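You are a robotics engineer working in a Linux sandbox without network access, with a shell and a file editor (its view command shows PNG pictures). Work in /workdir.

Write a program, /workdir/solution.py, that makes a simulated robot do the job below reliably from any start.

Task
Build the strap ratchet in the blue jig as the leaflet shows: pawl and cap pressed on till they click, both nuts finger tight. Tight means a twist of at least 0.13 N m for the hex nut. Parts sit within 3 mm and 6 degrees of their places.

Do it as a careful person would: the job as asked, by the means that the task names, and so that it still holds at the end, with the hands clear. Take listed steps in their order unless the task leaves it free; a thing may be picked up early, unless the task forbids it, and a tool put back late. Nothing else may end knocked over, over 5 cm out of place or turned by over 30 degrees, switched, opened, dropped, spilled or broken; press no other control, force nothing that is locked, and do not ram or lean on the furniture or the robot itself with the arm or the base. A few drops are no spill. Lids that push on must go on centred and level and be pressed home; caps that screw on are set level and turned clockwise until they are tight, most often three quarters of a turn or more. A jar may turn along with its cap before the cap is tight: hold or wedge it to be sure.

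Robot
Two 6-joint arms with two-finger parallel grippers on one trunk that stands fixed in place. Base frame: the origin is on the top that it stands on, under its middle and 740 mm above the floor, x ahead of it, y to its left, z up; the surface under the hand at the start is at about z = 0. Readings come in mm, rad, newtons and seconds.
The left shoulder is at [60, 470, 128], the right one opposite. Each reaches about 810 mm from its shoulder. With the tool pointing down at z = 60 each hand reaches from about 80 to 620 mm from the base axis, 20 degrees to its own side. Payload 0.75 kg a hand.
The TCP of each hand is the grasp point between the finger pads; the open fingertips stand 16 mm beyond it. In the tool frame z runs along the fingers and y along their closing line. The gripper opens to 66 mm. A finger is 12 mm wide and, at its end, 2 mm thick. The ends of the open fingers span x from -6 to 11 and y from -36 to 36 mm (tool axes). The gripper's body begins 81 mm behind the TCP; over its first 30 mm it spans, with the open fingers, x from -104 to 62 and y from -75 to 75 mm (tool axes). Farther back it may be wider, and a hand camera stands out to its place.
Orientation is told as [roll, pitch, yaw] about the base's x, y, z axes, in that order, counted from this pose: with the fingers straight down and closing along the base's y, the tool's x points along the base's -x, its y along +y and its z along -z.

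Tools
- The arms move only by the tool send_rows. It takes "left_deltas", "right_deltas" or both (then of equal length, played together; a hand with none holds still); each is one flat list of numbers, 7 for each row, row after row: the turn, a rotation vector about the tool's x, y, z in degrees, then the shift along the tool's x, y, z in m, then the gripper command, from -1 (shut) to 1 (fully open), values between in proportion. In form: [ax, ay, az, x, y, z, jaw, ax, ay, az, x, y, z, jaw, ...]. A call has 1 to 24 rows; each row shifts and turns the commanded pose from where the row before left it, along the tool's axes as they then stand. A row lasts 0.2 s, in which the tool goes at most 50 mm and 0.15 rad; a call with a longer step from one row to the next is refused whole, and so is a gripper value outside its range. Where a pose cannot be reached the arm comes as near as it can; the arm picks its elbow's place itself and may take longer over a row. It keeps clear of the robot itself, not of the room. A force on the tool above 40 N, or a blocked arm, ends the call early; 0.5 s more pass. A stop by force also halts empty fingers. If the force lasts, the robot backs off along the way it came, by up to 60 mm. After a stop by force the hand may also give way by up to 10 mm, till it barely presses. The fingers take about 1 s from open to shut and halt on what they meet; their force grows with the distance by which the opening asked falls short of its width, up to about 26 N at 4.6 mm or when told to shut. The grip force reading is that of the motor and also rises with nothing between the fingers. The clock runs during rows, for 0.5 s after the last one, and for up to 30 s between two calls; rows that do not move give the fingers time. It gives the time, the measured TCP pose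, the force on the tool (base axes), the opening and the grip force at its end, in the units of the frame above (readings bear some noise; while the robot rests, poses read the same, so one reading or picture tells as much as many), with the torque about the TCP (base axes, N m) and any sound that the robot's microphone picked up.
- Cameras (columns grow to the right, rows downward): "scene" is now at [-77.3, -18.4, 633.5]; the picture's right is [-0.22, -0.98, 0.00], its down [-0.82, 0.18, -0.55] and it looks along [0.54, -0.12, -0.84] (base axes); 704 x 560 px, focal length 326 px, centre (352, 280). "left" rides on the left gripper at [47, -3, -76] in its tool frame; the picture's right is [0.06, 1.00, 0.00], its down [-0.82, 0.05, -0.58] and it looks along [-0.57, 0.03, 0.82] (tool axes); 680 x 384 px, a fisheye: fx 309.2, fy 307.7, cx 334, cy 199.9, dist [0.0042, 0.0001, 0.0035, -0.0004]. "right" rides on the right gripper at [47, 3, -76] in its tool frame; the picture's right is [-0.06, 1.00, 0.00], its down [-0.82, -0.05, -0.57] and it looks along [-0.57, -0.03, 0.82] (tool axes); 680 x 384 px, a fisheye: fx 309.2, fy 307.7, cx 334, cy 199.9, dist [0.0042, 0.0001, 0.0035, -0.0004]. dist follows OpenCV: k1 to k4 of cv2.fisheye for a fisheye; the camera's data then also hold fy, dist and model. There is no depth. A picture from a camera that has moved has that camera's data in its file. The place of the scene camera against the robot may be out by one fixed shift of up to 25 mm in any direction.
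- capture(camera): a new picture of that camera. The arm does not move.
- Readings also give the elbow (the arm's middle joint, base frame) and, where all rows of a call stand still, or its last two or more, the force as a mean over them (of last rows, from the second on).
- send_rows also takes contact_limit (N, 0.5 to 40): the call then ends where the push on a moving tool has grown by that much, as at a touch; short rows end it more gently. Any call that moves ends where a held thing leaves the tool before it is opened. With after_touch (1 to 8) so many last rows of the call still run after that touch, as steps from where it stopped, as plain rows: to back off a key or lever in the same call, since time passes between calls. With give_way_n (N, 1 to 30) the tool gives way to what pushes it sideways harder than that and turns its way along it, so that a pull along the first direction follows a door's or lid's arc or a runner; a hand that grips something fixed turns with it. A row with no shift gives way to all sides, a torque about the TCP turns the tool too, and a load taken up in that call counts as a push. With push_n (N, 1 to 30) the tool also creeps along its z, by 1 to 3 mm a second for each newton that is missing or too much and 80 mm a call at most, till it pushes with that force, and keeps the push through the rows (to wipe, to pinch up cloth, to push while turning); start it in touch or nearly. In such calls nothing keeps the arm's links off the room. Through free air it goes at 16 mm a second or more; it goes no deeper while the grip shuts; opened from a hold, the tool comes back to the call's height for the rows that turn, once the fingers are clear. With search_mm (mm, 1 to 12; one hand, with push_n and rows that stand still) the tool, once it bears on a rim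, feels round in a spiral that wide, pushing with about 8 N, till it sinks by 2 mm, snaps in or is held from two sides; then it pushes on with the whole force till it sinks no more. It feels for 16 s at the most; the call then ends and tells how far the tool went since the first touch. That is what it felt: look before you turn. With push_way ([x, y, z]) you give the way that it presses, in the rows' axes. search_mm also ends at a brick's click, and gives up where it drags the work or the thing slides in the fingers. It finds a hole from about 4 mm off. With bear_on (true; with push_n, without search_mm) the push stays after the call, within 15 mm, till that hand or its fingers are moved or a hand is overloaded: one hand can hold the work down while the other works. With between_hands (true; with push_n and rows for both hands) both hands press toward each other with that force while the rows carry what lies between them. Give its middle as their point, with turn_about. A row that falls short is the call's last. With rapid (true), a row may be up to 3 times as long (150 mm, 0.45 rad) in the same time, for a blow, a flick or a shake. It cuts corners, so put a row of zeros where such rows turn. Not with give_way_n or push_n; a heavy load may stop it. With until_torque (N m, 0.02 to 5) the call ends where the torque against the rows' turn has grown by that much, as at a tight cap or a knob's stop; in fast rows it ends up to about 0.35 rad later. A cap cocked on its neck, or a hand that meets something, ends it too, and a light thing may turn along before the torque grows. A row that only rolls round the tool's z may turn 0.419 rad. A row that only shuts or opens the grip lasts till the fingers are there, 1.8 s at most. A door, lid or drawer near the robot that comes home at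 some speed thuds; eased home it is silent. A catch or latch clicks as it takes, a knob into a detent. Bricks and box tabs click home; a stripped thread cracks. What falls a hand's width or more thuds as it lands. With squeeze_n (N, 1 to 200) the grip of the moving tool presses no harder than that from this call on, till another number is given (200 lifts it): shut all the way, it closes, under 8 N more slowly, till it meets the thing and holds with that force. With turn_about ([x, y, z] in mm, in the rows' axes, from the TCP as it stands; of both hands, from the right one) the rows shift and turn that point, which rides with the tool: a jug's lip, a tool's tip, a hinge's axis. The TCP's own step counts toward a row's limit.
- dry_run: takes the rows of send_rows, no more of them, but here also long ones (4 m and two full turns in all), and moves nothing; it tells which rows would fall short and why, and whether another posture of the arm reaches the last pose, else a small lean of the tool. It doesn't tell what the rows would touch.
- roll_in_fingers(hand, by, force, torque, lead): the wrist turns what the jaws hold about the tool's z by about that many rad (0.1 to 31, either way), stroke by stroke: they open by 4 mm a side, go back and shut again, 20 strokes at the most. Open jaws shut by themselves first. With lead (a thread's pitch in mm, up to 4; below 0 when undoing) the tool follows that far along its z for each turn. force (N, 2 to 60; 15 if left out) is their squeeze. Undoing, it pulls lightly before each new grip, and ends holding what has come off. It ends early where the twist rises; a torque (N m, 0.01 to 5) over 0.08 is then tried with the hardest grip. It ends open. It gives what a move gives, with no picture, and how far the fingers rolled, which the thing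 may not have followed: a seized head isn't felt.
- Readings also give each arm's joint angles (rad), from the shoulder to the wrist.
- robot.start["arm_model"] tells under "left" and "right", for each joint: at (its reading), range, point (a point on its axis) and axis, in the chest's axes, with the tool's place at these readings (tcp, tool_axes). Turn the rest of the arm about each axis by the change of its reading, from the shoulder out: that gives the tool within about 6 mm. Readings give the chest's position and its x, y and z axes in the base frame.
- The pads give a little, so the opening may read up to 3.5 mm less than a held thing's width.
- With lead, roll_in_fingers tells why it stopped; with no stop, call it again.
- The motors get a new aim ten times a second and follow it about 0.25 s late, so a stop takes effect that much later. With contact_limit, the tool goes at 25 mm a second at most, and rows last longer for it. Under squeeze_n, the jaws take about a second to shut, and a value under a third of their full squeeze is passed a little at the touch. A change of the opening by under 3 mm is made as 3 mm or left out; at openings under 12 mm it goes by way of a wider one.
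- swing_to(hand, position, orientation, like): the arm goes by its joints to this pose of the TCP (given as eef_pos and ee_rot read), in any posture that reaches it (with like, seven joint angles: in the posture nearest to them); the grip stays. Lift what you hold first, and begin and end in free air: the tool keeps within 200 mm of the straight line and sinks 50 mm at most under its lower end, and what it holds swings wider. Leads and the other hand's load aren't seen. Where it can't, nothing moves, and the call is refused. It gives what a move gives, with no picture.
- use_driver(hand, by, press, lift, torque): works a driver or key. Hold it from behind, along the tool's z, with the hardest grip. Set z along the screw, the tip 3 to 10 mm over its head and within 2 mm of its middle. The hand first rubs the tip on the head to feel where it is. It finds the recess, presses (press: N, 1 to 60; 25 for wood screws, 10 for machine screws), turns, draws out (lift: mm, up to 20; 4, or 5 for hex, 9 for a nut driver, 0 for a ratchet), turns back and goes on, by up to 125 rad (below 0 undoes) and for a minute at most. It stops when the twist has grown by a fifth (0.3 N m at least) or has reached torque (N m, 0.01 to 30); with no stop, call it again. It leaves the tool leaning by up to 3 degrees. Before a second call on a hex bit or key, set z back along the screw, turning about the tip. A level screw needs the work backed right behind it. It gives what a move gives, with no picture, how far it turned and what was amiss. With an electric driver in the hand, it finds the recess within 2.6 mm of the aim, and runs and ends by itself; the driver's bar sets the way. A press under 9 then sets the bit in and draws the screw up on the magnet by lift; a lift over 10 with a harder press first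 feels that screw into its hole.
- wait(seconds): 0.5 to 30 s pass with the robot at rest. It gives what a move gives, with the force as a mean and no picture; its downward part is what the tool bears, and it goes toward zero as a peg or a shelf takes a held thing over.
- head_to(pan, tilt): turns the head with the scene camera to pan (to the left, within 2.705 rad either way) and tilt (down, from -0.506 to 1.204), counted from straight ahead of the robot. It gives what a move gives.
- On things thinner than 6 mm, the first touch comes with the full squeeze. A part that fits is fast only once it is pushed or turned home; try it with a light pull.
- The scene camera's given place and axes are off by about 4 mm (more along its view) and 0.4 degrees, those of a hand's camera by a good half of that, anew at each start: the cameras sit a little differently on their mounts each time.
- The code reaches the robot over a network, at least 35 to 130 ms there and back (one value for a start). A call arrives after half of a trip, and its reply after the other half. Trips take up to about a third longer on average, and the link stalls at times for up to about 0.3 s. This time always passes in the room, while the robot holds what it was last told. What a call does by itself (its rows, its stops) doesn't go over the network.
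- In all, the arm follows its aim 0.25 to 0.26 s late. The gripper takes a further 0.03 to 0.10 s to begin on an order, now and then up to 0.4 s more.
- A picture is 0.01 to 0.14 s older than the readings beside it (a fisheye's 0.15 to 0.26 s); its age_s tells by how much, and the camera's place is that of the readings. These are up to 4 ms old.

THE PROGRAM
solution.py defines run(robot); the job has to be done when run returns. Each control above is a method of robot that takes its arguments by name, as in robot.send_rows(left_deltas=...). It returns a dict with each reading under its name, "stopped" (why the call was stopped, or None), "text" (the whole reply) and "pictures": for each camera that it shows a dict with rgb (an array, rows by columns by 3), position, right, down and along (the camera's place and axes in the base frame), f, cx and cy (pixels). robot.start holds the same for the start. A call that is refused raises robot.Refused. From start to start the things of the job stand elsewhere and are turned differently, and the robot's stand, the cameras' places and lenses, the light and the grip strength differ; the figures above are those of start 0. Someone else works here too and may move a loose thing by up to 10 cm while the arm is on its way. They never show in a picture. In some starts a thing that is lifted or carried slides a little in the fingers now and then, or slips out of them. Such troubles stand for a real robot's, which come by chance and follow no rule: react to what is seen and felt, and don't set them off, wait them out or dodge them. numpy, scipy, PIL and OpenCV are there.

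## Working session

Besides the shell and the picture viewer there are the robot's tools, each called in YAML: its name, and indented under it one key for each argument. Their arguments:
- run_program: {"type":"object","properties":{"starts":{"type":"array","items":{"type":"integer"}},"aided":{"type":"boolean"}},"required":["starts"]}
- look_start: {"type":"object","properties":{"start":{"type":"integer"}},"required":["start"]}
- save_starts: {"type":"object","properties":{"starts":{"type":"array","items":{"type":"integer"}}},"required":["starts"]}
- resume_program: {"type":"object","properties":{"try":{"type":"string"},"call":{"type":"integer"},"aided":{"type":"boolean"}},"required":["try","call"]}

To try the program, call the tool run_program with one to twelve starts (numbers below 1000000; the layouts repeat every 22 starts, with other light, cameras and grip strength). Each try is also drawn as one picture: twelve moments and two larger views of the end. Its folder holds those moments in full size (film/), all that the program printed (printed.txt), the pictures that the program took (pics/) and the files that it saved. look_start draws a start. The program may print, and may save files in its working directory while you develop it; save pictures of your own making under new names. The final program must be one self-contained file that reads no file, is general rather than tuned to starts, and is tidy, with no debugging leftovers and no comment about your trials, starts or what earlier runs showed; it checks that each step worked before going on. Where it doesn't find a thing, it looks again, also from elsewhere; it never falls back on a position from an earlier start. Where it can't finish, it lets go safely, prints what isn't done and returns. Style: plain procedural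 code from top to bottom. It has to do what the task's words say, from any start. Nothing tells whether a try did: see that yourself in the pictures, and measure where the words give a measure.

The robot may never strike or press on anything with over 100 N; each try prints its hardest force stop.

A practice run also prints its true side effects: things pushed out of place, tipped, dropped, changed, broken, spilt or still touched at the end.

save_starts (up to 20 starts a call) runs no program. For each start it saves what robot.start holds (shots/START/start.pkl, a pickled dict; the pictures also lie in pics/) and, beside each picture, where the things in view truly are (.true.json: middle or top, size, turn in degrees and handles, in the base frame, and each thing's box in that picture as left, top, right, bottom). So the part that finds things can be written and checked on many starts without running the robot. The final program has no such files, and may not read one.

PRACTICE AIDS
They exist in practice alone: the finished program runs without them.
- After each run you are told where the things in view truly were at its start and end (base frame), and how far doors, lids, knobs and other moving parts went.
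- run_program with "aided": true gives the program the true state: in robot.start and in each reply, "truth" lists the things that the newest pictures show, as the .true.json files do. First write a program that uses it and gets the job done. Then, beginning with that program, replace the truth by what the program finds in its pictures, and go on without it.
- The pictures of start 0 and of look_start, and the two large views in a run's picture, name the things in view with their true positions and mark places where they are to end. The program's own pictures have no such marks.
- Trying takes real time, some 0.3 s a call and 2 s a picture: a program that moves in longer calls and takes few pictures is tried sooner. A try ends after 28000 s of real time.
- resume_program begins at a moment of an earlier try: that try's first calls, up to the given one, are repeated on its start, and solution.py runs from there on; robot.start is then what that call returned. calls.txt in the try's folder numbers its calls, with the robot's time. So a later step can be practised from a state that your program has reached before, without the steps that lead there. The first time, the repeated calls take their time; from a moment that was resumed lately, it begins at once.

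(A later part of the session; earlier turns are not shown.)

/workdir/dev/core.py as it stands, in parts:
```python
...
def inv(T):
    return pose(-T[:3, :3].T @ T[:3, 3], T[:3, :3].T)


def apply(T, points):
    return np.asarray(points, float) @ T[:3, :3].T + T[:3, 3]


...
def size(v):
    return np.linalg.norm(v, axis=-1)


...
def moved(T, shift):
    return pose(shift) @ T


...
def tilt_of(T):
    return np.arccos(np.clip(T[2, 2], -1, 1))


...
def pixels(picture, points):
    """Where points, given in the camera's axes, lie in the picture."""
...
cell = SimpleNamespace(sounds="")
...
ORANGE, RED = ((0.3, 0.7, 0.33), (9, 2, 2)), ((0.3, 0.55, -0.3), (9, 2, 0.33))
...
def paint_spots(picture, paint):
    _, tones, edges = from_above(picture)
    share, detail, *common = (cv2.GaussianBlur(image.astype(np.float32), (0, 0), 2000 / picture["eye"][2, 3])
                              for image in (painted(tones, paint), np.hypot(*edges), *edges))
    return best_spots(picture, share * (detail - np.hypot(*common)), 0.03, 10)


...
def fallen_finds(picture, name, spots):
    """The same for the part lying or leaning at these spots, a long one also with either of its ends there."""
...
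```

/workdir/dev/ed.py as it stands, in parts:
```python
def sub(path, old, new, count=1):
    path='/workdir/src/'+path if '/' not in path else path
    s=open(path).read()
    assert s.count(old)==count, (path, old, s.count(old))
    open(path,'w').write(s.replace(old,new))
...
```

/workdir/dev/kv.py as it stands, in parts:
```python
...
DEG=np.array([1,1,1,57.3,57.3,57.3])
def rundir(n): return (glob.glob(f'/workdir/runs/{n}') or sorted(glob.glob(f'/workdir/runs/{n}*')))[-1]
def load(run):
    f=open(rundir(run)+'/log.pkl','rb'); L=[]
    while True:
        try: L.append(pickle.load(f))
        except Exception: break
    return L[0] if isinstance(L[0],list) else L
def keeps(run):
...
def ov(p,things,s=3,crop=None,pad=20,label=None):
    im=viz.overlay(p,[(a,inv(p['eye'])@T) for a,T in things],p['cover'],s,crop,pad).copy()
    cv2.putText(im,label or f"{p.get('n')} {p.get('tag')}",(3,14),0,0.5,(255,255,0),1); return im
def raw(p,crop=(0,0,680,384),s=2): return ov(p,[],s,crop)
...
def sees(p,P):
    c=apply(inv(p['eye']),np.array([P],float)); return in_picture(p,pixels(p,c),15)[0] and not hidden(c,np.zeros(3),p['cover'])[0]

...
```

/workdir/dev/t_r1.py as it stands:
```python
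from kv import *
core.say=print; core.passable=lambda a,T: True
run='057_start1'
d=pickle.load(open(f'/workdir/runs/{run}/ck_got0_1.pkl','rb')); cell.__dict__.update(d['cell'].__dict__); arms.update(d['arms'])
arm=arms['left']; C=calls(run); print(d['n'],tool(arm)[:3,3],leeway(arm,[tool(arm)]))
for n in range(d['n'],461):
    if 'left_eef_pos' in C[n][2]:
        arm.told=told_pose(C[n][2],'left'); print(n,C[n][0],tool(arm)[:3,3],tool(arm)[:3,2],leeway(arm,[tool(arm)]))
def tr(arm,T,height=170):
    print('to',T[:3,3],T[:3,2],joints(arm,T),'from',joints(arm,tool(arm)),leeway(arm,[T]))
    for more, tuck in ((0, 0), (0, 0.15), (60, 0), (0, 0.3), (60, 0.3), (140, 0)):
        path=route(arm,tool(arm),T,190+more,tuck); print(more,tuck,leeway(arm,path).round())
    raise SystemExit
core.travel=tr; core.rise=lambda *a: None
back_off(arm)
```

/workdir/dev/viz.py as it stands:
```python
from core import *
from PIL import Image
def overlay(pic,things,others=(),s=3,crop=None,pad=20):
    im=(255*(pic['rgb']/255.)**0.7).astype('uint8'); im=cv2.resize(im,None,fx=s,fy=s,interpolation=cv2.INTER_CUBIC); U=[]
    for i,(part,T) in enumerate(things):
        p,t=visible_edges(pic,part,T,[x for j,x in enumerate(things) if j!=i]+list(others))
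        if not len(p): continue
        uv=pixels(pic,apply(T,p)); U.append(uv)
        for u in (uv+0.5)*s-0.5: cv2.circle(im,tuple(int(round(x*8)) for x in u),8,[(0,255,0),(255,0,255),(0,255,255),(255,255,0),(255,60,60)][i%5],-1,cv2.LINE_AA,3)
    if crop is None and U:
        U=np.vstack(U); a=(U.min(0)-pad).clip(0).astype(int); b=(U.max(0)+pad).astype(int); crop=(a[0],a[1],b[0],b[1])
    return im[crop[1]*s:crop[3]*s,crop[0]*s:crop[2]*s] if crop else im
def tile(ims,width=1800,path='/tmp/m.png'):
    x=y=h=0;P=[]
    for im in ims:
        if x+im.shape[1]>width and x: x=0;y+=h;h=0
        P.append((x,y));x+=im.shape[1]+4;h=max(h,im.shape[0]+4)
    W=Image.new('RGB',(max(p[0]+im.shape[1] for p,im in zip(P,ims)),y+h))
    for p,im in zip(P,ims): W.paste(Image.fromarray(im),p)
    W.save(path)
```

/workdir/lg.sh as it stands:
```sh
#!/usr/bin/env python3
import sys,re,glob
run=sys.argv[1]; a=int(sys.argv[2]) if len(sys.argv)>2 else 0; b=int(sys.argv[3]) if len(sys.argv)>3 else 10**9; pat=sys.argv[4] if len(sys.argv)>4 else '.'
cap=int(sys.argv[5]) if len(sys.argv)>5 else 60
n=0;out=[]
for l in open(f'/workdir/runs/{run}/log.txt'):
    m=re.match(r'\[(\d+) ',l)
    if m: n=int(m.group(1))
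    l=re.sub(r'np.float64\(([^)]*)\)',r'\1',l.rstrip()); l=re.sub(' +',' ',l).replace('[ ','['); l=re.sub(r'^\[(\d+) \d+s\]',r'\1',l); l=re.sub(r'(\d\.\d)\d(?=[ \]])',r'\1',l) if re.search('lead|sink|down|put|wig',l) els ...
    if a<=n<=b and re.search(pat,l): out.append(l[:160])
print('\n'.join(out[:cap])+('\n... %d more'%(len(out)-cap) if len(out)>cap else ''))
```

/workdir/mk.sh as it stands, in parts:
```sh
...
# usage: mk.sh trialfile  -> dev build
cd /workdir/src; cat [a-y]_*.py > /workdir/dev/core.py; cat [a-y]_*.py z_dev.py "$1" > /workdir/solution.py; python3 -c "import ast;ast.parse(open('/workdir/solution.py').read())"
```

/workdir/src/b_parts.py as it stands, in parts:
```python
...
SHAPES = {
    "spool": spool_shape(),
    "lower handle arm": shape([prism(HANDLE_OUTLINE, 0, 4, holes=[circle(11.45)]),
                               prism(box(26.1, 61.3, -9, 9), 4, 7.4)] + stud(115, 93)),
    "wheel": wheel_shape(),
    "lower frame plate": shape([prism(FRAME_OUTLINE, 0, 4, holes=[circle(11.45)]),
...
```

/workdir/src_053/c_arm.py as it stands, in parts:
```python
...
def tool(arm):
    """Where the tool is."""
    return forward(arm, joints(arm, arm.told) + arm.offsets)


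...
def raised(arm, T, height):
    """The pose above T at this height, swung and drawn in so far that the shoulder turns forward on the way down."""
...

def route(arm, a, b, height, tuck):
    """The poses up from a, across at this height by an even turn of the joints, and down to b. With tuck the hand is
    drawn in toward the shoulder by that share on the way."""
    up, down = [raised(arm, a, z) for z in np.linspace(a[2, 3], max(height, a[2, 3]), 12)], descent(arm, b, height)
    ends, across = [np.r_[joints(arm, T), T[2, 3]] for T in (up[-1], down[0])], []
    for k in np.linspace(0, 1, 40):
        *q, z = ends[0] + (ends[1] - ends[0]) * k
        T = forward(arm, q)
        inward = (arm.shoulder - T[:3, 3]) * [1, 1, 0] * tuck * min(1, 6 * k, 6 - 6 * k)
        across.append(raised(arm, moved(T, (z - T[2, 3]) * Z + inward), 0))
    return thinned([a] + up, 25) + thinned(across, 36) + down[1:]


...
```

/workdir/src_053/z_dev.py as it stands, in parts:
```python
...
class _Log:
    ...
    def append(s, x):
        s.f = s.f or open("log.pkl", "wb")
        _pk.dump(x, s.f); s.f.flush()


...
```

```bash
cd /workdir/dev; cat > e11.py <<'E'
import sys; sys.path.insert(0,'/workdir/dev')
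from ed import *
sub('c_arm.py','''def route(arm, a, b, height, tuck):
    """The poses up from a, across at this height by an even turn of the joints, and down to b. With tuck the hand is
    drawn in toward the shoulder by that share on the way."""''','''def route(arm, a, b, height, tuck=0.0, ahead=0.0):
    """The poses up from a, across at this height by an even turn of the joints, and down to b. On the way the hand is
    drawn in toward the shoulder by the share `tuck`, or kept farther ahead of the camera's pole."""''')
sub('c_arm.py','''        inward = (arm.shoulder - T[:3, 3]) * [1, 1, 0] * tuck * min(1, 6 * k, 6 - 6 * k)
        across.append(raised(arm, moved(T, (z - T[2, 3]) * Z + inward), 0))''','''        aside = ((arm.shoulder - T[:3, 3]) * [tuck, tuck, 0] + ahead * X) * min(1, 6 * k, 6 - 6 * k)
        across.append(raised(arm, moved(T, (z - T[2, 3]) * Z + aside), 0))''')
sub('c_arm.py','''    for more, tuck in ((0, 0), (0, 0.15), (60, 0), (0, 0.3), (60, 0.3), (140, 0)):
        path = route(arm, tool(arm), T, height + more, tuck)''','''    for more, *detour in ((0,), (0, 0.15), (60,), (0, 0.3), (0, 0, 50), (60, 0.3), (0, 0, 110), (140,)):
        path = route(arm, tool(arm), T, height + more, *detour)''')
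E
python3 e11.py; cd ..; ./mk.sh /workdir/trials/d21.py; cd dev; sed -i 's/for more, tuck in ((0, 0), (0, 0.15), (60, 0), (0, 0.3), (60, 0.3), (140, 0)):/for more, *tuck in ((0,0,50),(0,0,110)):/; s/190+more,tuck)/190+more,*tuck)/' t_r1.py; python3 t_r1.py | tail -2| cut -c1-200; sed -e 's/057_start1/057_start11/; s/got0_1/got10_3/; s/,461/,391/' t_r1.py > t_r2.py; python3 t_r2.py | tail -4 | cut -c1-200; cd ..; ./lg.sh 057_start11 144 300 '=====|TROU|closed|SLID|seen|held f' 40
```

```text
0 [0, 50] [19. 25. 25. 25. 25. 25. 25. 25. 25. 25. 25. 25. 25. 25. 25. 25. 25. 25.]
0 [0, 110] [19. 25. 25. 25. 25. 25. 25. 25. 25. 25. 25. 25. 25. 25. 25. 25. 25. 25. 25. 25. 25.]
389 send_rows [ 95.81  -9.83 235.82] [-0.13  0.11 -0.99] [4.73]
to [123.21  18.35  60.25] [-0.18  0.13 -0.97] [-1.37  0.73  1.18 -0.15  1.4   0.33] from [-1.45  0.8   0.46 -0.12  2.   -0.75] [25.]
0 [0, 50] [ 5. 25. 25. 25. 25. 25. 25. 25. 25. 25. 25. 25. 25. 25. 25. 25. 25. 25.]
0 [0, 110] [ 5. 25. 25. 25. 25. 25. 25. 25. 25. 25. 25. 25. 25. 25. 25. 25. 25. 25. 25. 25. 25. 25.]
144 ===== pawl stops 2 right from [608. -252. 12.] tilt 90 lean 90 turn -99 to [207. -110. 15.] [1.2 0.53 1.64 -0. 0.98 -0.52]
146 seen pawl found 0.89 tilt 90 [0.62 1.04 0.57 -0.02 -0.15 0. ]
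150 closed 16.1 short -3.7
152 held found 0.84 [0.16 -0.14 0.13 -1.6 -0.29 1.1 ] w 16.1 rounds 0
155 held found 0.84 [0.19 0.25 -0.32 -1.92 0.22 -0.48] w 16.1 rounds 0
172 sweep 3 unseen 0 missing ['pawl']
232 sweep 22 unseen 158 missing ['pawl']
236 ===== pawl stops 1 right from [196. -103. 9.] tilt 90 lean 49 turn -99 to [162. -24. 0.] [1.02 0.9 1.24 0.78 1.44 -2.24]
238 seen pawl found 0.93 tilt 99 [0.42 2.12 -0.99 8.99 -4.46 -3.8 ]
239 ===== pawl stops 2 right from [197. -103. 9.] tilt 99 lean 90 turn -95 to [171. -75. 17.] [1.31 0.58 1.54 -0. 1.02 -0.35]
241 seen pawl found 0.76 tilt 90 [-0.25 0.63 0.13 -9.24 3.13 -0.14]
243 ===== pawl stops 1 right from [197. -103. 11.] tilt 90 lean 49 turn -95 to [162. -24. 0.] [1.03 0.93 1.19 0.75 1.5 -2.26]
245 seen pawl found 0.94 tilt 100 [0.17 0.1 0.07 9.4 -3.12 -0.14]
246 ===== pawl stops 2 left from [197. -103. 10.] tilt 100 lean 74 turn 85 to [171. -75. 17.] [-1.35 0.79 1.2 -0.04 0.88 0.15]
251 seen pawl found 0.89 tilt 90 [-0.68 -1.58 1.89 -9.09 6.56 -0.37]
253 ===== pawl stops 1 right from [197. -102. 9.] tilt 90 lean 40 turn 85 to [162. -24. 0.] [1.07 0.88 1.22 0.64 1.41 0.93]
258 seen pawl found 0.77 tilt 90 [-0.24 -0.31 0.32 0.21 2.33 0.15]
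261 closed 16.8 short 0.1
263 held found 0.70 [-0.38 -0.24 2.01 0.16 0.15 -0.31] w 16.8 rounds 0
266 held found 0.91 [0.44 -0.1 -0.77 2.27 0.37 -4.42] w 16.6 rounds 1
275 ===== pawl stops 0 left from [162. -35. 8.] tilt 0 lean -0 turn 135 to [349. 54. 96.] [-0.96 0.75 0.94 -0. 1.45 -1.75]
280 seen pawl found 0.94 tilt 0 [1.43 -1.05 0.39 -0. 0. 0.65]
283 closed 16.9 short 0.3
284 TROUBLE the pawl slipped out of the fingers
291 sweep 1 unseen 26 missing [] pawl 0.90
292 ===== pawl stops 0 left from [159. -38. 7.] tilt 0 lean -0 turn 135 to [349. 54. 96.] [-0.96 0.75 0.94 -0. 1.45 -1.75]
294 seen pawl found 0.94 tilt 0 [0.2 -0.4 1.33 0. 0. -0.2 ]
298 closed 16.6 short -3.2
300 held found 0.96 [1.45 0.19 0.25 1.52 -0.16 9.95] w 16.6 rounds 1
```

```bash
cd /workdir; ./lg.sh 057_start11 156 236 'hint|sweep|sink' 20; cd dev; cat > t_p3.py <<'E'
from kv import *
core.say=lambda *a:None; core.keep=lambda *a,**k:None; core.DEG=DEG
run='057_start11'
cell.__dict__.update(pickle.load(open(rundir(run)+'/ck_drop10_1.pkl','rb'))['cell'].__dict__)
P=np.array([196,-103,8.]); ims=[]
for p in keeps(run):
    if p['tag'] in('scan','hint') and 156<p['n']<236 and sees(p,P):
        spots=paint_spots(p,RED); f=fallen_finds(p,'pawl',spots)
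        print(p['n'],p['tag'],'d %.0f'%size(p['eye'][:3,3]-P),[s.round() for s in spots],['%.2f/%.0f'%(x[0],57.3*tilt_of(x[2])) for x in f])
        u=pixels(p,apply(inv(p['eye']),P)).astype(int); u=np.clip(u,35,[645,349]); c=(u[0]-35,u[1]-35,u[0]+35,u[1]+35)
        ims.append(raw(p,c,4))
        if f: ims.append(ov(p,[(SHAPES['pawl'],max(f,key=lambda x:x[0])[2])],4,c))
viz.tile(ims[:12],1200)
E
python3 t_p3.py | cut -c1-200
```

```text
157 sink [0.1 10.1 0.5 -0.3 -0.4 0.0] pull [-1.1 0.5 -0.2]
158 sink [-0.3 6.3 -0.1 -0.2 -0.4 0.0] pull [-1. 1.2 -0.2]
159 sink [-0.9 3.1 0.6 -0.1 -0.1 0.0] pull [-1. 0.4 -1. ]
160 sink [-1.7 -1.0 0.7 -0.0 -0.0 0.0] pull [-1. 0.3 -0.7]
161 sink [-2.5 -3.9 0.9 -0.0 -0.1 0.0] pull [-1.3 0.1 -1.7]
162 sink [-2.5 -3.9 0.9 -0.0 -0.1 0.0] pull [-1.3 0.1 -5.7]
172 sweep 3 unseen 0 missing ['pawl']
174 hint pawl 0.71 [196.12 -102.67 7.64] near 0.73/90 0.73/90 0.74/90 0.73/90 0.00/0 0.00/0 0.72/90 0.73/90 0.44/90 0.49/90
232 sweep 22 unseen 158 missing ['pawl']
235 hint pawl 0.99 [200.05 -103.13 2.5 ] near 0.74/90 0.74/90 0.74/90 0.74/90 0.00/0 0.00/0 0.76/90 0.76/90 0.40/90 0.47/90
167 scan d 344 [array([ 208., -101.,   10.])] ['0.73/90', '0.73/90', '0.55/90', '0.53/90']
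170 scan d 371 [array([ 209., -101.,   10.])] ['0.70/90', '0.71/0', '0.53/90', '0.71/90']
172 scan d 334 [array([ 207., -100.,   10.])] ['0.68/90', '0.53/90', '0.69/90', '0.00/0']
174 hint d 226 [array([ 206., -101.,   10.])] ['0.74/90', '0.73/90', '0.46/90', '0.54/180']
176 scan d 350 [array([ 207., -102.,   10.])] ['0.84/90', '0.83/90', '0.47/90', '0.59/0']
187 scan d 597 [] []
192 scan d 581 [] []
199 scan d 429 [array([ 204., -101.,   10.])] ['0.81/90', '0.83/90', '0.68/0', '0.59/90']
206 scan d 409 [array([ 211., -101.,   10.])] ['0.99/90', '0.64/90', '0.99/90', '0.00/0']
214 scan d 367 [array([ 209., -101.,   10.])] ['0.71/90', '0.55/90', '0.66/90', '0.70/90']
235 hint d 225 [array([ 206., -102.,   10.])] ['0.75/90', '0.75/90', '0.40/90', '0.60/180']
```

View /tmp/m.png

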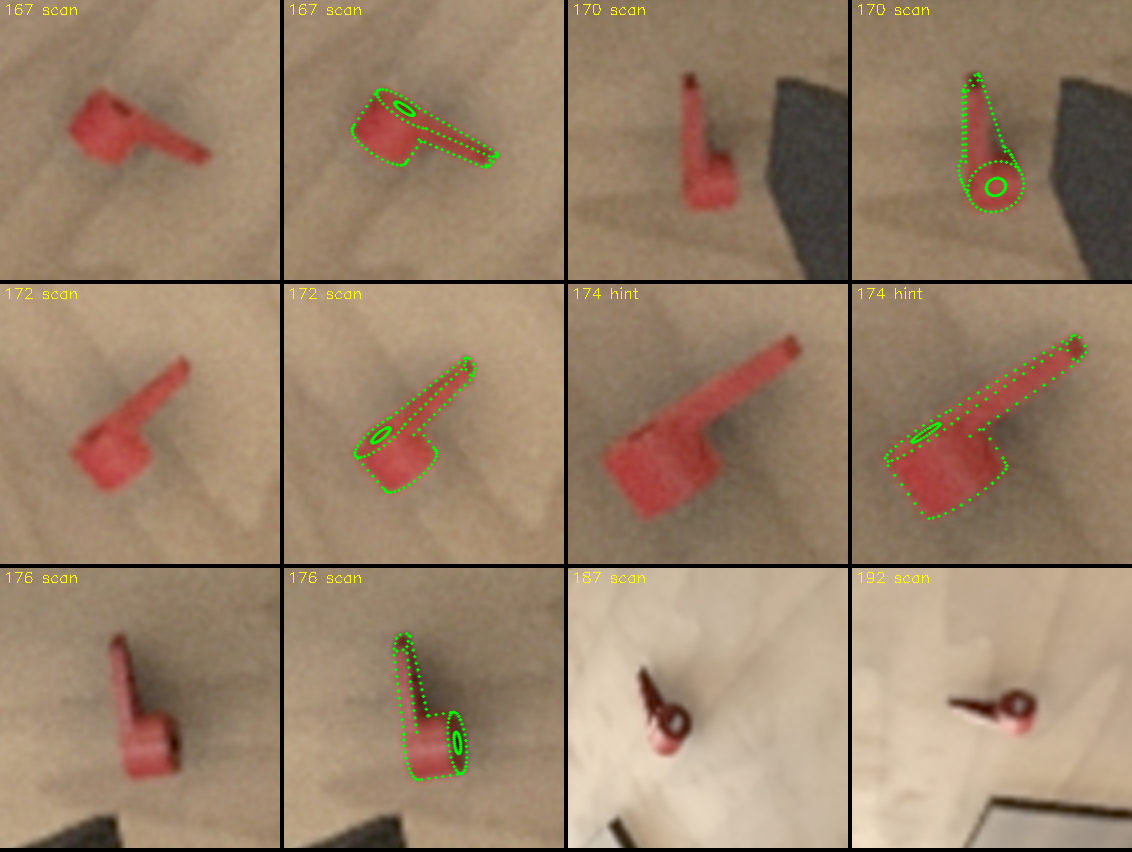

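```bash
cd /workdir && ls && wc -l src/*.py && cat mk.sh
```

```text
dev
last.sh
lg.sh
mk.sh
pics
runs
shots
solution.py
src
src_040
src_041
src_044
src_045
src_047
src_053
start0
trials
   335 src/a_geom.py
   137 src/b_parts.py
   285 src/c_arm.py
   206 src/d_look.py
   320 src/e_find.py
   204 src/f_plan.py
   220 src/g_hand.py
   421 src/h_steps.py
    23 src/i_run.py
    73 src/z_dev.py
  2224 total
#!/bin/bash
# usage: mk.sh trialfile  -> dev build
cd /workdir/src; cat [a-y]_*.py > /workdir/dev/core.py; cat [a-y]_*.py z_dev.py "$1" > /workdir/solution.py; python3 -c "import ast;ast.parse(open('/workdir/solution.py').read())"
```

```bash
cd /workdir && cat src/a_geom.py src/b_parts.py
```

```text
import time
from itertools import product
from types import SimpleNamespace

import cv2
import numpy as np
from scipy.optimize import least_squares
from scipy.spatial import ConvexHull
from scipy.spatial.transform import Rotation

# Lengths are in mm and angles in rad. A pose is a 4 x 4 matrix.

X, Y, Z = np.eye(3)
ANY_TURN = np.arange(24) * np.pi / 12
HALF_TURNS = (0, np.pi)


# ---------------------------------------------------------------- poses

def pose(position=(0, 0, 0), turn=(0, 0, 0)):
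    """The pose with this position and this rotation (vector or matrix)."""
    T = np.eye(4)
    turn = np.asarray(turn, float)
    T[:3, :3] = turn if turn.ndim == 2 else cv2.Rodrigues(turn)[0]
    T[:3, 3] = position
    return T


def inv(T):
    return pose(-T[:3, :3].T @ T[:3, 3], T[:3, :3].T)


def apply(T, points):
    return np.asarray(points, float) @ T[:3, :3].T + T[:3, 3]


def turn_of(T):
    return Rotation.from_matrix(T[:3, :3]).as_rotvec()


def six(T):
    """Shift and rotation vector of a pose."""
    return np.r_[T[:3, 3], turn_of(T)]


def yaw_of(T):
    return np.arctan2(T[1, 0] - T[0, 1], T[0, 0] + T[1, 1])


def wrap(angle, period=2 * np.pi):
    return (angle + period / 2) % period - period / 2


def size(v):
    return np.linalg.norm(v, axis=-1)


def unit(v):
    return v / (size(v)[..., None] + 1e-12)


def moved(T, shift):
    return pose(shift) @ T


def about(point, turn):
    """The motion that turns things round this point."""
    return pose(point, turn) @ pose(-point)


def flat(x, y, z, yaw):
    """A level pose."""
    return pose((x, y, z), yaw * Z)


def levelled(T):
    return flat(*T[:3, 3], yaw_of(T))


def tilt_of(T):
    return np.arccos(np.clip(T[2, 2], -1, 1))


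def spread(shift, turn):
    """A covariance from the standard deviations of a shift and of a turn."""
    return np.diag(np.r_[shift * np.ones(3), turn * np.ones(3)] ** 2)


def restate(covariance, T):
    """A covariance in the axes of a frame that stands at T, told in the axes in which T is given."""
    R = T[:3, :3]
    carry = np.block([[R, np.cross(T[:3, 3], R.T).T], [np.zeros((3, 3)), R]])
    return carry @ covariance @ carry.T


# ---------------------------------------------------------------- shapes

def circle(r, x=0.0, y=0.0, n=32):
    a = np.arange(n) * 2 * np.pi / n
    return np.c_[x + r * np.cos(a), y + r * np.sin(a)]


def box(x0, x1, y0, y1):
    return np.array([[x0, y0], [x1, y0], [x1, y1], [x0, y1]], float)


def link(r0, r1, length):
    """The outline round two circles on the x axis."""
    a = np.arccos((r0 - r1) / length)
    big, small = np.linspace(a, 2 * np.pi - a, 21), np.linspace(-a, a, 17)
    return np.r_[np.c_[r0 * np.cos(big), r0 * np.sin(big)],
                 np.c_[length + r1 * np.cos(small), r1 * np.sin(small)]]


def segment(r, gap, side):
    """What is left of a disc on one side of a slot along x."""
    a = np.arcsin(gap / 2 / r)
    a = np.linspace(a, np.pi - a, 13)
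    return side * np.c_[r * np.cos(a), r * np.sin(a)]


def level(outline, z):
    return np.c_[outline, np.full(len(outline), float(z))]


def hull(points, shrink=0.2):
    """The bounding planes of the convex hull, drawn in a little."""
    planes = np.unique(ConvexHull(points).equations.round(4), axis=0)
    planes[:, -1] += shrink
    return planes


def line(a, b, faces=(0, 0, 0, 0, 0, 0)):
    """Samples of an edge: point, step along it and, where it shows only as an outline, its two faces' normals."""
    n = max(1, int(size(b - a) / 2 + 0.37))
    points = a + (np.arange(n)[:, None] + 0.5) / n * (b - a)
    return np.c_[points, np.tile(np.r_[(b - a) / n, faces], (n, 1))]


def loop(points):
    return np.vstack([line(a, b) for a, b in zip(points, np.roll(points, -1, 0))])


def prism(outline, z0, z1, holes=(), top=None, ends=(0, 1)):
    """An upright solid. top: its upper outline, where that differs; ends: which of its rims show as edges."""
    rims = level(outline, z0), level(outline if top is None else top, z1)
    edges = [loop(rims[i]) for i in ends]
    normals = unit(np.cross(np.roll(rims[0], -1, 0) - rims[0], rims[1] - rims[0]))
    for a, b, m, n in zip(*rims, normals, np.roll(normals, 1, 0)):
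        edges.append(line(a, b, np.r_[m, n] * (m @ n > 0.85)))
    edges += [loop(level(hole, (z0, z1)[i])) for hole in holes for i in ends]
    corners = np.vstack(rims)
    holes = [np.insert(hull(hole, -0.2), 2, 0, axis=1) for hole in holes]
    return dict(corners=corners, planes=hull(corners), holes=holes, edges=np.vstack(edges))


def block(corners):
    """A convex solid that only hides what lies behind it."""
    corners = np.array(corners, float)
    return dict(corners=corners, planes=hull(corners), holes=[], edges=np.zeros((0, 12)))


def rod(r, z0, z1, x=0.0, y=0.0, chamfer=0.0):
    """The solids of a round pin with a chamfered tip."""
    if not chamfer:
        return [prism(circle(r, x, y), z0, z1)]
    return [prism(circle(r, x, y), z0, z1 - chamfer),
            prism(circle(r, x, y), z1 - chamfer, z1, top=circle(r - chamfer, x, y), ends=(1,))]


def shape(solids, marks=()):
    """A part: its solids, and its edges together with those of flat marks on it."""
    corners = np.vstack([solid["corners"] for solid in solids])
    return dict(solids=solids, edges=np.vstack([solid["edges"] for solid in solids] + [loop(m) for m in marks]),
                corners=corners, middle=(corners.min(0) + corners.max(0)) / 2)


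def joined(things):
    """One shape from several things, pairs of shape and pose."""
    solids, edges = [], []
    for part, T in things:
        solids += [dict(solid, corners=apply(T, solid["corners"]), planes=solid["planes"] @ inv(T),
                        holes=[hole @ inv(T) for hole in solid["holes"]]) for solid in part["solids"]]
        ways = part["edges"][:, 3:].reshape(-1, 3, 3) @ T[:3, :3].T
        edges.append(np.c_[apply(T, part["edges"][:, :3]), ways.reshape(-1, 9)])
    return dict(solids=solids, edges=np.vstack(edges), corners=np.vstack([solid["corners"] for solid in solids]))


def hidden(points, eye, things):
    """Which of the points the things, pairs of shape and pose, hide from the eye."""
    result = np.zeros(len(points), bool)
    for part, T in things:
        start = apply(inv(T), eye)
        rays = apply(inv(T), points) - start
        ways = unit(rays)
        for solid in part["solids"]:
            middle = (solid["corners"].min(0) + solid["corners"].max(0)) / 2
            near = size(np.cross(ways, middle - start)) < size(solid["corners"] - middle).max()
            near = np.flatnonzero(near & ~result)
            if not len(near):
                continue
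            planes = solid["planes"]
            rate = rays[near] @ planes[:, :3].T + 1e-12
            t = -(planes[:, :3] @ start + planes[:, 3]) / rate
            enter = np.where(rate < 0, t, 0).max(1).clip(0)
            leave = np.where(rate > 0, t, 1).min(1).clip(None, 1)
            hit = enter < leave
            for hole in solid["holes"]:
                a, b = (((start + k[:, None] * rays[near]) @ hole[:, :3].T + hole[:, 3]).max(1) < 0
                        for k in (enter, leave))
                hit &= ~(a & b)
            result[near[hit]] = True
    return result


# ---------------------------------------------------------------- pictures

# What has been worked out from the picture that was used last.
latest = {}


def camera_pose(picture):
    axes = np.array([picture["right"], picture["down"], picture["along"]], float).T
    return pose(picture["position"], Rotation.from_matrix(axes).as_matrix())


def pixels(picture, points):
    """Where points, given in the camera's axes, lie in the picture."""
    if picture.get("model") == "fisheye":
        r = np.hypot(points[..., 0], points[..., 1]) + 1e-9
        a, k = np.arctan2(r, points[..., 2]), picture["dist"]
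        scale = a * (1 + a * a * (k[0] + a * a * (k[1] + a * a * (k[2] + a * a * k[3])))) / r
    else:
        scale = 1 / np.maximum(points[..., 2], 1e-3)
    focal = [picture["f"], picture.get("fy", picture["f"])]
    return points[..., :2] * scale[..., None] * focal + [picture["cx"], picture["cy"]]


def sample(image, uv):
    """The image's values at these places; nothing outside it."""
    places = uv.reshape(-1, 2).astype(np.float32)
    count = len(places)
    places = np.r_[places, np.zeros((-count % 1024 or 1024, 2), np.float32)].reshape(-1, 1024, 2)
    values = cv2.remap(image, places, None, cv2.INTER_LINEAR)
    return values.reshape(-1, *image.shape[2:])[:count].reshape(uv.shape[:-1] + image.shape[2:])


def in_picture(picture, uv, margin=4):
    height, width = picture["rgb"].shape[:2]
    inside = (uv > margin).all(-1) & (uv[..., 0] < width - 1 - margin) & (uv[..., 1] < height - 1 - margin)
    if picture.get("model") == "fisheye":
        inside &= size(uv - [picture["cx"], picture["cy"]]) < 322
    return inside


def tones_of(picture):
    """The picture's brightness and colour as three planes, scaled by its overall brightness."""
    if latest.get("rgb") is not picture["rgb"]:
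        rgb = cv2.GaussianBlur(picture["rgb"].astype(np.float32), (0, 0), 0.5)
        red, green, blue = np.moveaxis(rgb / (np.median(rgb) + 10), -1, 0)
        tones = np.dstack([(red + green + blue) / 3, 1.2 * (red - green), 1.2 * (green - blue)])
        latest.clear()
        latest.update(rgb=picture["rgb"], tones=tones.astype(np.float32))
    return latest["tones"]


def visible_edges(picture, part, T, others):
    """Points and tangents, in the part's axes, of the edges that show when it stands at T before the camera."""
    edges = part["edges"]
    sight = apply(inv(T), np.zeros(3)) - edges[:, :3]
    edges = edges[(sight * edges[:, 6:9]).sum(1) * (sight * edges[:, 9:12]).sum(1) <= 0]
    points = apply(T, edges[:, :3])
    keep = in_picture(picture, pixels(picture, points)) & (points[:, 2] > 10)
    keep &= size(np.cross(unit(points), unit(edges[:, 3:6]) @ T[:3, :3].T)) > 0.25
    edges, points = edges[keep], points[keep]
    edges = edges[~hidden(points, np.zeros(3), [(part, T)] + list(others))]
    return edges[:, :3], edges[:, 3:6]


def project_edges(picture, T, points, tangents):
    """The edge samples' places in the picture, their normals there and their weights by length."""
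    uv = pixels(picture, apply(T, points))
    along = pixels(picture, apply(T, points + 0.1 * tangents)) - uv
    return uv, unit(along)[:, ::-1] * [1, -1], np.minimum(size(along) * 10 / 3.5, 1.2)


def edge_steps(picture, uv, normals, reach, keep=3):
    """Offsets along each normal, in pixels, and strengths of the strongest changes in the picture."""
    offsets = np.arange(-reach - 1, reach + 1.01, 0.5)
    across = uv[:, None] + offsets[:, None] * normals[:, None]
    along = (normals[:, ::-1] * [1, -1])[:, None]
    profile = sum(sample(tones_of(picture), across + k * along) for k in (-1.5, -0.5, 0.5, 1.5)) / 4
    change = size(profile[:, 3:] - profile[:, :-3])
    before, here, after = change[:, :-2], change[:, 1:-1], change[:, 2:]
    light = (profile[:, 4:-1, 0] + profile[:, 1:-4, 0]) / 2 + 0.3
    peaks = np.where((here > before) & (here >= after), here / light, 0)
    places = offsets[1:-4] + 0.75 + 0.25 * (after - before) / np.maximum(2 * here - before - after, 1e-6)
    best = np.argsort(-peaks, 1)[:, :keep]
    return np.take_along_axis(places, best, 1), np.take_along_axis(peaks, best, 1)


def edge_weight(strength):
    return np.clip((strength - 0.03) / 0.12, 0, 1) * np.clip(strength / 0.4, 0.3, 1) ** 0.5


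def edge_rates(picture, T, points, normals):
    """How far each sample moves along its normal for a small shift and turn of the part in its own axes."""
    base = pixels(picture, apply(T, points))
    rates = np.stack([((pixels(picture, apply(T, points + 0.1 * axis)) - base) * normals).sum(1) / 0.1
                      for axis in (X, Y, Z)], 1)
    return np.c_[rates, np.cross(points, rates)]


def refine(picture, part, T, others, expected, doubt, reaches=(5, 3, 2)):
    """Fits the part's edges to the picture, from T. expected, doubt: the pose known beforehand and its
    covariance in the part's axes. Returns the pose, its covariance and the share of edges that were found."""
    firm = np.linalg.inv(doubt)
    total, found = firm, 0.0
    for reach in reaches:
        points, tangents = visible_edges(picture, part, T, others)
        if len(points) < 8:
            return T, doubt, 0.0
        uv, normals, lengths = project_edges(picture, T, points, tangents)
        places, strengths = edge_steps(picture, uv, normals, reach)
        rates, weights = edge_rates(picture, T, points, normals), edge_weight(strengths)
        off, step = six(inv(expected) @ T), np.zeros(6)
        for width in np.geomspace(0.6 * reach, max(0.2 * reach, 0.5), 6):
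            miss = places - (rates @ step)[:, None]
            odds = weights * np.exp(-0.5 * (miss / width) ** 2)
            odds *= odds / (odds.sum(1, keepdims=True) + 0.05) * lengths[:, None] / width ** 2 * 0.4
            total = firm + rates.T @ (odds.sum(1)[:, None] * rates)
            step += np.linalg.solve(total, rates.T @ (odds * miss).sum(1) - firm @ (off + step))
        T = T @ pose(step[:3], step[3:])
        found = ((np.abs(miss) < 1.0) & (strengths > 0.06)).any(1) @ lengths / lengths.sum()
    return T, np.linalg.inv(total), found


# ---------------------------------------------------------------- the parts
# A part's origin is under its bore. The jig's origin is on the table under its socket, with x toward the handle end.

def jig_shape():
    solids = [prism(box(-135, 149.5, -39.7, 39.7), 0, 9.5),
              prism(circle(21), 9.5, 14.3, ends=(0,)),
              prism(circle(21), 14.3, 23.5, holes=[circle(15.35)], ends=(1,)),
              prism(box(-115.8, -84.9, -24.8, 24.8), 9.5, 32.2),
              prism(box(99.5, 129.9, -24.8, 24.8), 9.5, 24)]
    for side in (1, -1):
        solids += rod(2.8, 32.2, 39.4, -100, side * 19.2, 2) + rod(2.8, 24, 31.2, 115, side * 19.2, 2)
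        solids += [prism(circle(4.8, x, side * 31), 9.5, 11.7, ends=(1,)) for x in (-125, 140)]
    return shape(solids, [level(circle(15.35), 14.3), level(box(-77.2, -26.9, -38.1, -25.8), 10.5),
                          level(box(34.8, 84.9, -38.1, -25.8), 10.5)])


def spool_shape():
    solids = [prism(circle(15.05), 0, 9.8)]
    for side in (1, -1):
        half = segment(11.1, 5, side)
        solids += [prism(half, 9.8, 94.7, ends=(0,)), prism(half, 94.7, 98, top=segment(9.55, 8.3, side), ends=(1,))]
    return shape(solids)


def wheel_shape():
    a = np.arange(14)[:, None] * np.pi / 7 + [0, 0.022, 0.23]
    teeth = np.c_[np.cos(a.ravel()), np.sin(a.ravel())] * np.tile([24.95, 21.1, 23.45], 14)[:, None]
    return shape([prism(teeth, 0, 4, holes=[segment(11.4, 3.3, side) for side in (1, -1)])])


def pawl_shape():
    """The boss and the finger have one underside, without edges where they overlap."""
    solids = [prism(circle(8.9), 0, 12.9, holes=[circle(3.1)]),
              prism(np.array([[0.7, -7.3], [30, -13.9], [28.2, -7.5], [5.2, 5.7]]), 0, 3.8)]
    for solid, other in (solids, solids[::-1]):
        points = solid["edges"][:, :3] + 0.5 * Z
        solid["edges"] = solid["edges"][(points @ other["planes"][:, :3].T + other["planes"][:, 3]).max(1) > 0]
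    return shape(solids)


def stud(x, top):
    """A stud with its threaded, chamfered end."""
    return [prism(circle(5.9, x), 4, top - 17.5), prism(circle(5.8, x), top - 17.5, top - 1.6, ends=()),
            prism(circle(5.8, x), top - 1.6, top, top=circle(4.95, x), ends=(1,))]


JIG = jig_shape()
HANDLE_OUTLINE, FRAME_OUTLINE = link(20.1, 15.1, 115), link(21.05, 15.05, 100)
CAP_MOUTH = level(circle(11.4), 0)
SHAPES = {
    "spool": spool_shape(),
    "lower handle arm": shape([prism(HANDLE_OUTLINE, 0, 4, holes=[circle(11.45)]),
                               prism(box(26.1, 61.3, -9, 9), 4, 7.4)] + stud(115, 93)),
    "wheel": wheel_shape(),
    "lower frame plate": shape([prism(FRAME_OUTLINE, 0, 4, holes=[circle(11.45)]),
                                prism(box(22, 25.8, -16.9, 16.9), 4, 57.8)] + stud(100, 76)),
    "grip": shape([prism(circle(13.9), 0, 70, holes=[circle(6.2)])]),
    "sleeve": shape([prism(circle(9.45), 0, 54, holes=[circle(6.3)])]),
    "upper frame plate": shape([prism(FRAME_OUTLINE, 0, 4, holes=[circle(11.45), circle(6.45, 100)])]
                               + rod(3, 4, 14, 55, -4, 1.3)),
    "upper handle arm": shape([prism(HANDLE_OUTLINE, 0, 4, holes=[circle(11.45), circle(6.45, 115)])]),
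    "cap": shape([prism(circle(15.35), 0, 11.1), prism(circle(15.35), 11.1, 13, top=circle(6), ends=())], [CAP_MOUTH]),
    "pawl": pawl_shape(),
    "nut": shape([prism(circle(11, n=6), 0, 12, holes=[circle(6)])]),
}

# A spool that has fallen over rolls till its slot is at the side, where it does not show.
LYING_SPOOL = shape([prism(circle(15.05), 0, 9.8), prism(circle(10.9), 9.8, 94.7, ends=(0,)),
                     prism(circle(10.9), 94.7, 98, top=circle(9.3), ends=(1,))])

LEAFLET = shape([block([(x, y, z) for x in (-215, 215) for y, z in ((-108, 0), (29, 268), (97, 0))])])
BOARD = shape([prism(box(-105, 105, -125, 125), 0, 9)] + rod(15, 9, 21, -60) + rod(15, 9, 21, 40)
              + rod(4.5, 9, 27, -70, 80) + rod(4.5, 9, 27, 70, 80))
REST = shape([prism(box(-90, 90, -150, 150), 0, 8)] + [prism(box(x - 5, x + 5, -148, 148), 8, 21) for x in (-50, 51)])
POLE = shape(rod(50, 0, 22) + rod(28, 22, 700))
ARM_BASE = shape(rod(108, 0, 15) + rod(70, 15, 170))


# ---------------------------------------------------------------- the gripper, in the tool's axes

def finger_shape(side):
    blade = [(9.6, -0.5, 16.5), (-1.8, -0.5, 16.5), (9.6, 2.5, 16.5), (-1.8, 2.5, 16.5),
             (21, 3, -45), (21, 29, -45), (-19.5, 3, -45), (-19.5, 29, -45)]
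    root = [(x, y, z) for x, z in ((-19.5, -45), (21, -36), (28, -44), (28, -55), (15, -81), (-35, -81))
            for y in (4, 30)]
    return shape([block(np.array(corners) * [1, side, 1]) for corners in (blade, root)])


def fingertips_shape(opening):
    outline = np.array([(13.15, 9.75, -5), (9.08, 0, 15.8), (-1.27, 0, 15.8), (-8.5, 1.5, -10)]) + opening / 2 * Y
    edges = [line(a, b) for tip in (outline, outline * [1, -1, 1]) for a, b in zip(tip, tip[1:])]
    return dict(solids=[], edges=np.vstack(edges), corners=outline)


FINGERS = {side: finger_shape(side) for side in (1, -1)}
BODY = shape([block(list(product(x, y, z))) for x, y, z in (((-45, 62), (-75, 75), (-81, -120)),
                                                            ((-104, -45), (-35, 35), (-90, -140)),
                                                            ((34, 60), (-16, 16), (-66, -81)),
                                                            ((-40, 40), (-40, 40), (-120, -240)))])


def fingers(T, opening):
    """The two fingers, as pairs of shape and pose, of a tool at T."""
    return [(FINGERS[side], T @ pose(side * opening / 2 * Y)) for side in (1, -1)]


def skin(part, step):
    """Points all over a shape, about `step` apart."""
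    points = []
    for solid in part["solids"]:
        for a, b, c in solid["corners"][ConvexHull(solid["corners"]).simplices]:
            k = np.linspace(0, 1, int(2 * max(size(a - b), size(a - c)) / step) + 2)
            points += [a + u * (b - a) + v * (c - a) for u in k for v in k if u + v < 1.001]
    points = np.array(points)
    return points[np.unique((points / step * 1.4).round(), axis=0, return_index=True)[1]]


FINGER_SKIN, BODY_SKIN = skin(FINGERS[1], 6), skin(BODY, 16)


def gripper_points(opening):
    finger = FINGER_SKIN + opening / 2 * Y
    return np.vstack([finger, finger * [1, -1, 1], BODY_SKIN])


def clearance(points, things, enough=30.0):
    """How far the points stay from the things, pairs of shape and pose, up to `enough`."""
    for part, T in things:
        local = apply(inv(T), points)
        local = local[((local > part["corners"].min(0) - enough) & (local < part["corners"].max(0) + enough)).all(1)]
        for solid in part["solids"] if len(local) else ():
            near = ((local > solid["corners"].min(0) - enough) & (local < solid["corners"].max(0) + enough)).all(1)
            if near.any():
                enough = min(enough, (local[near] @ solid["planes"][:, :3].T + solid["planes"][:, 3]).max(1).min())
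    return enough
```

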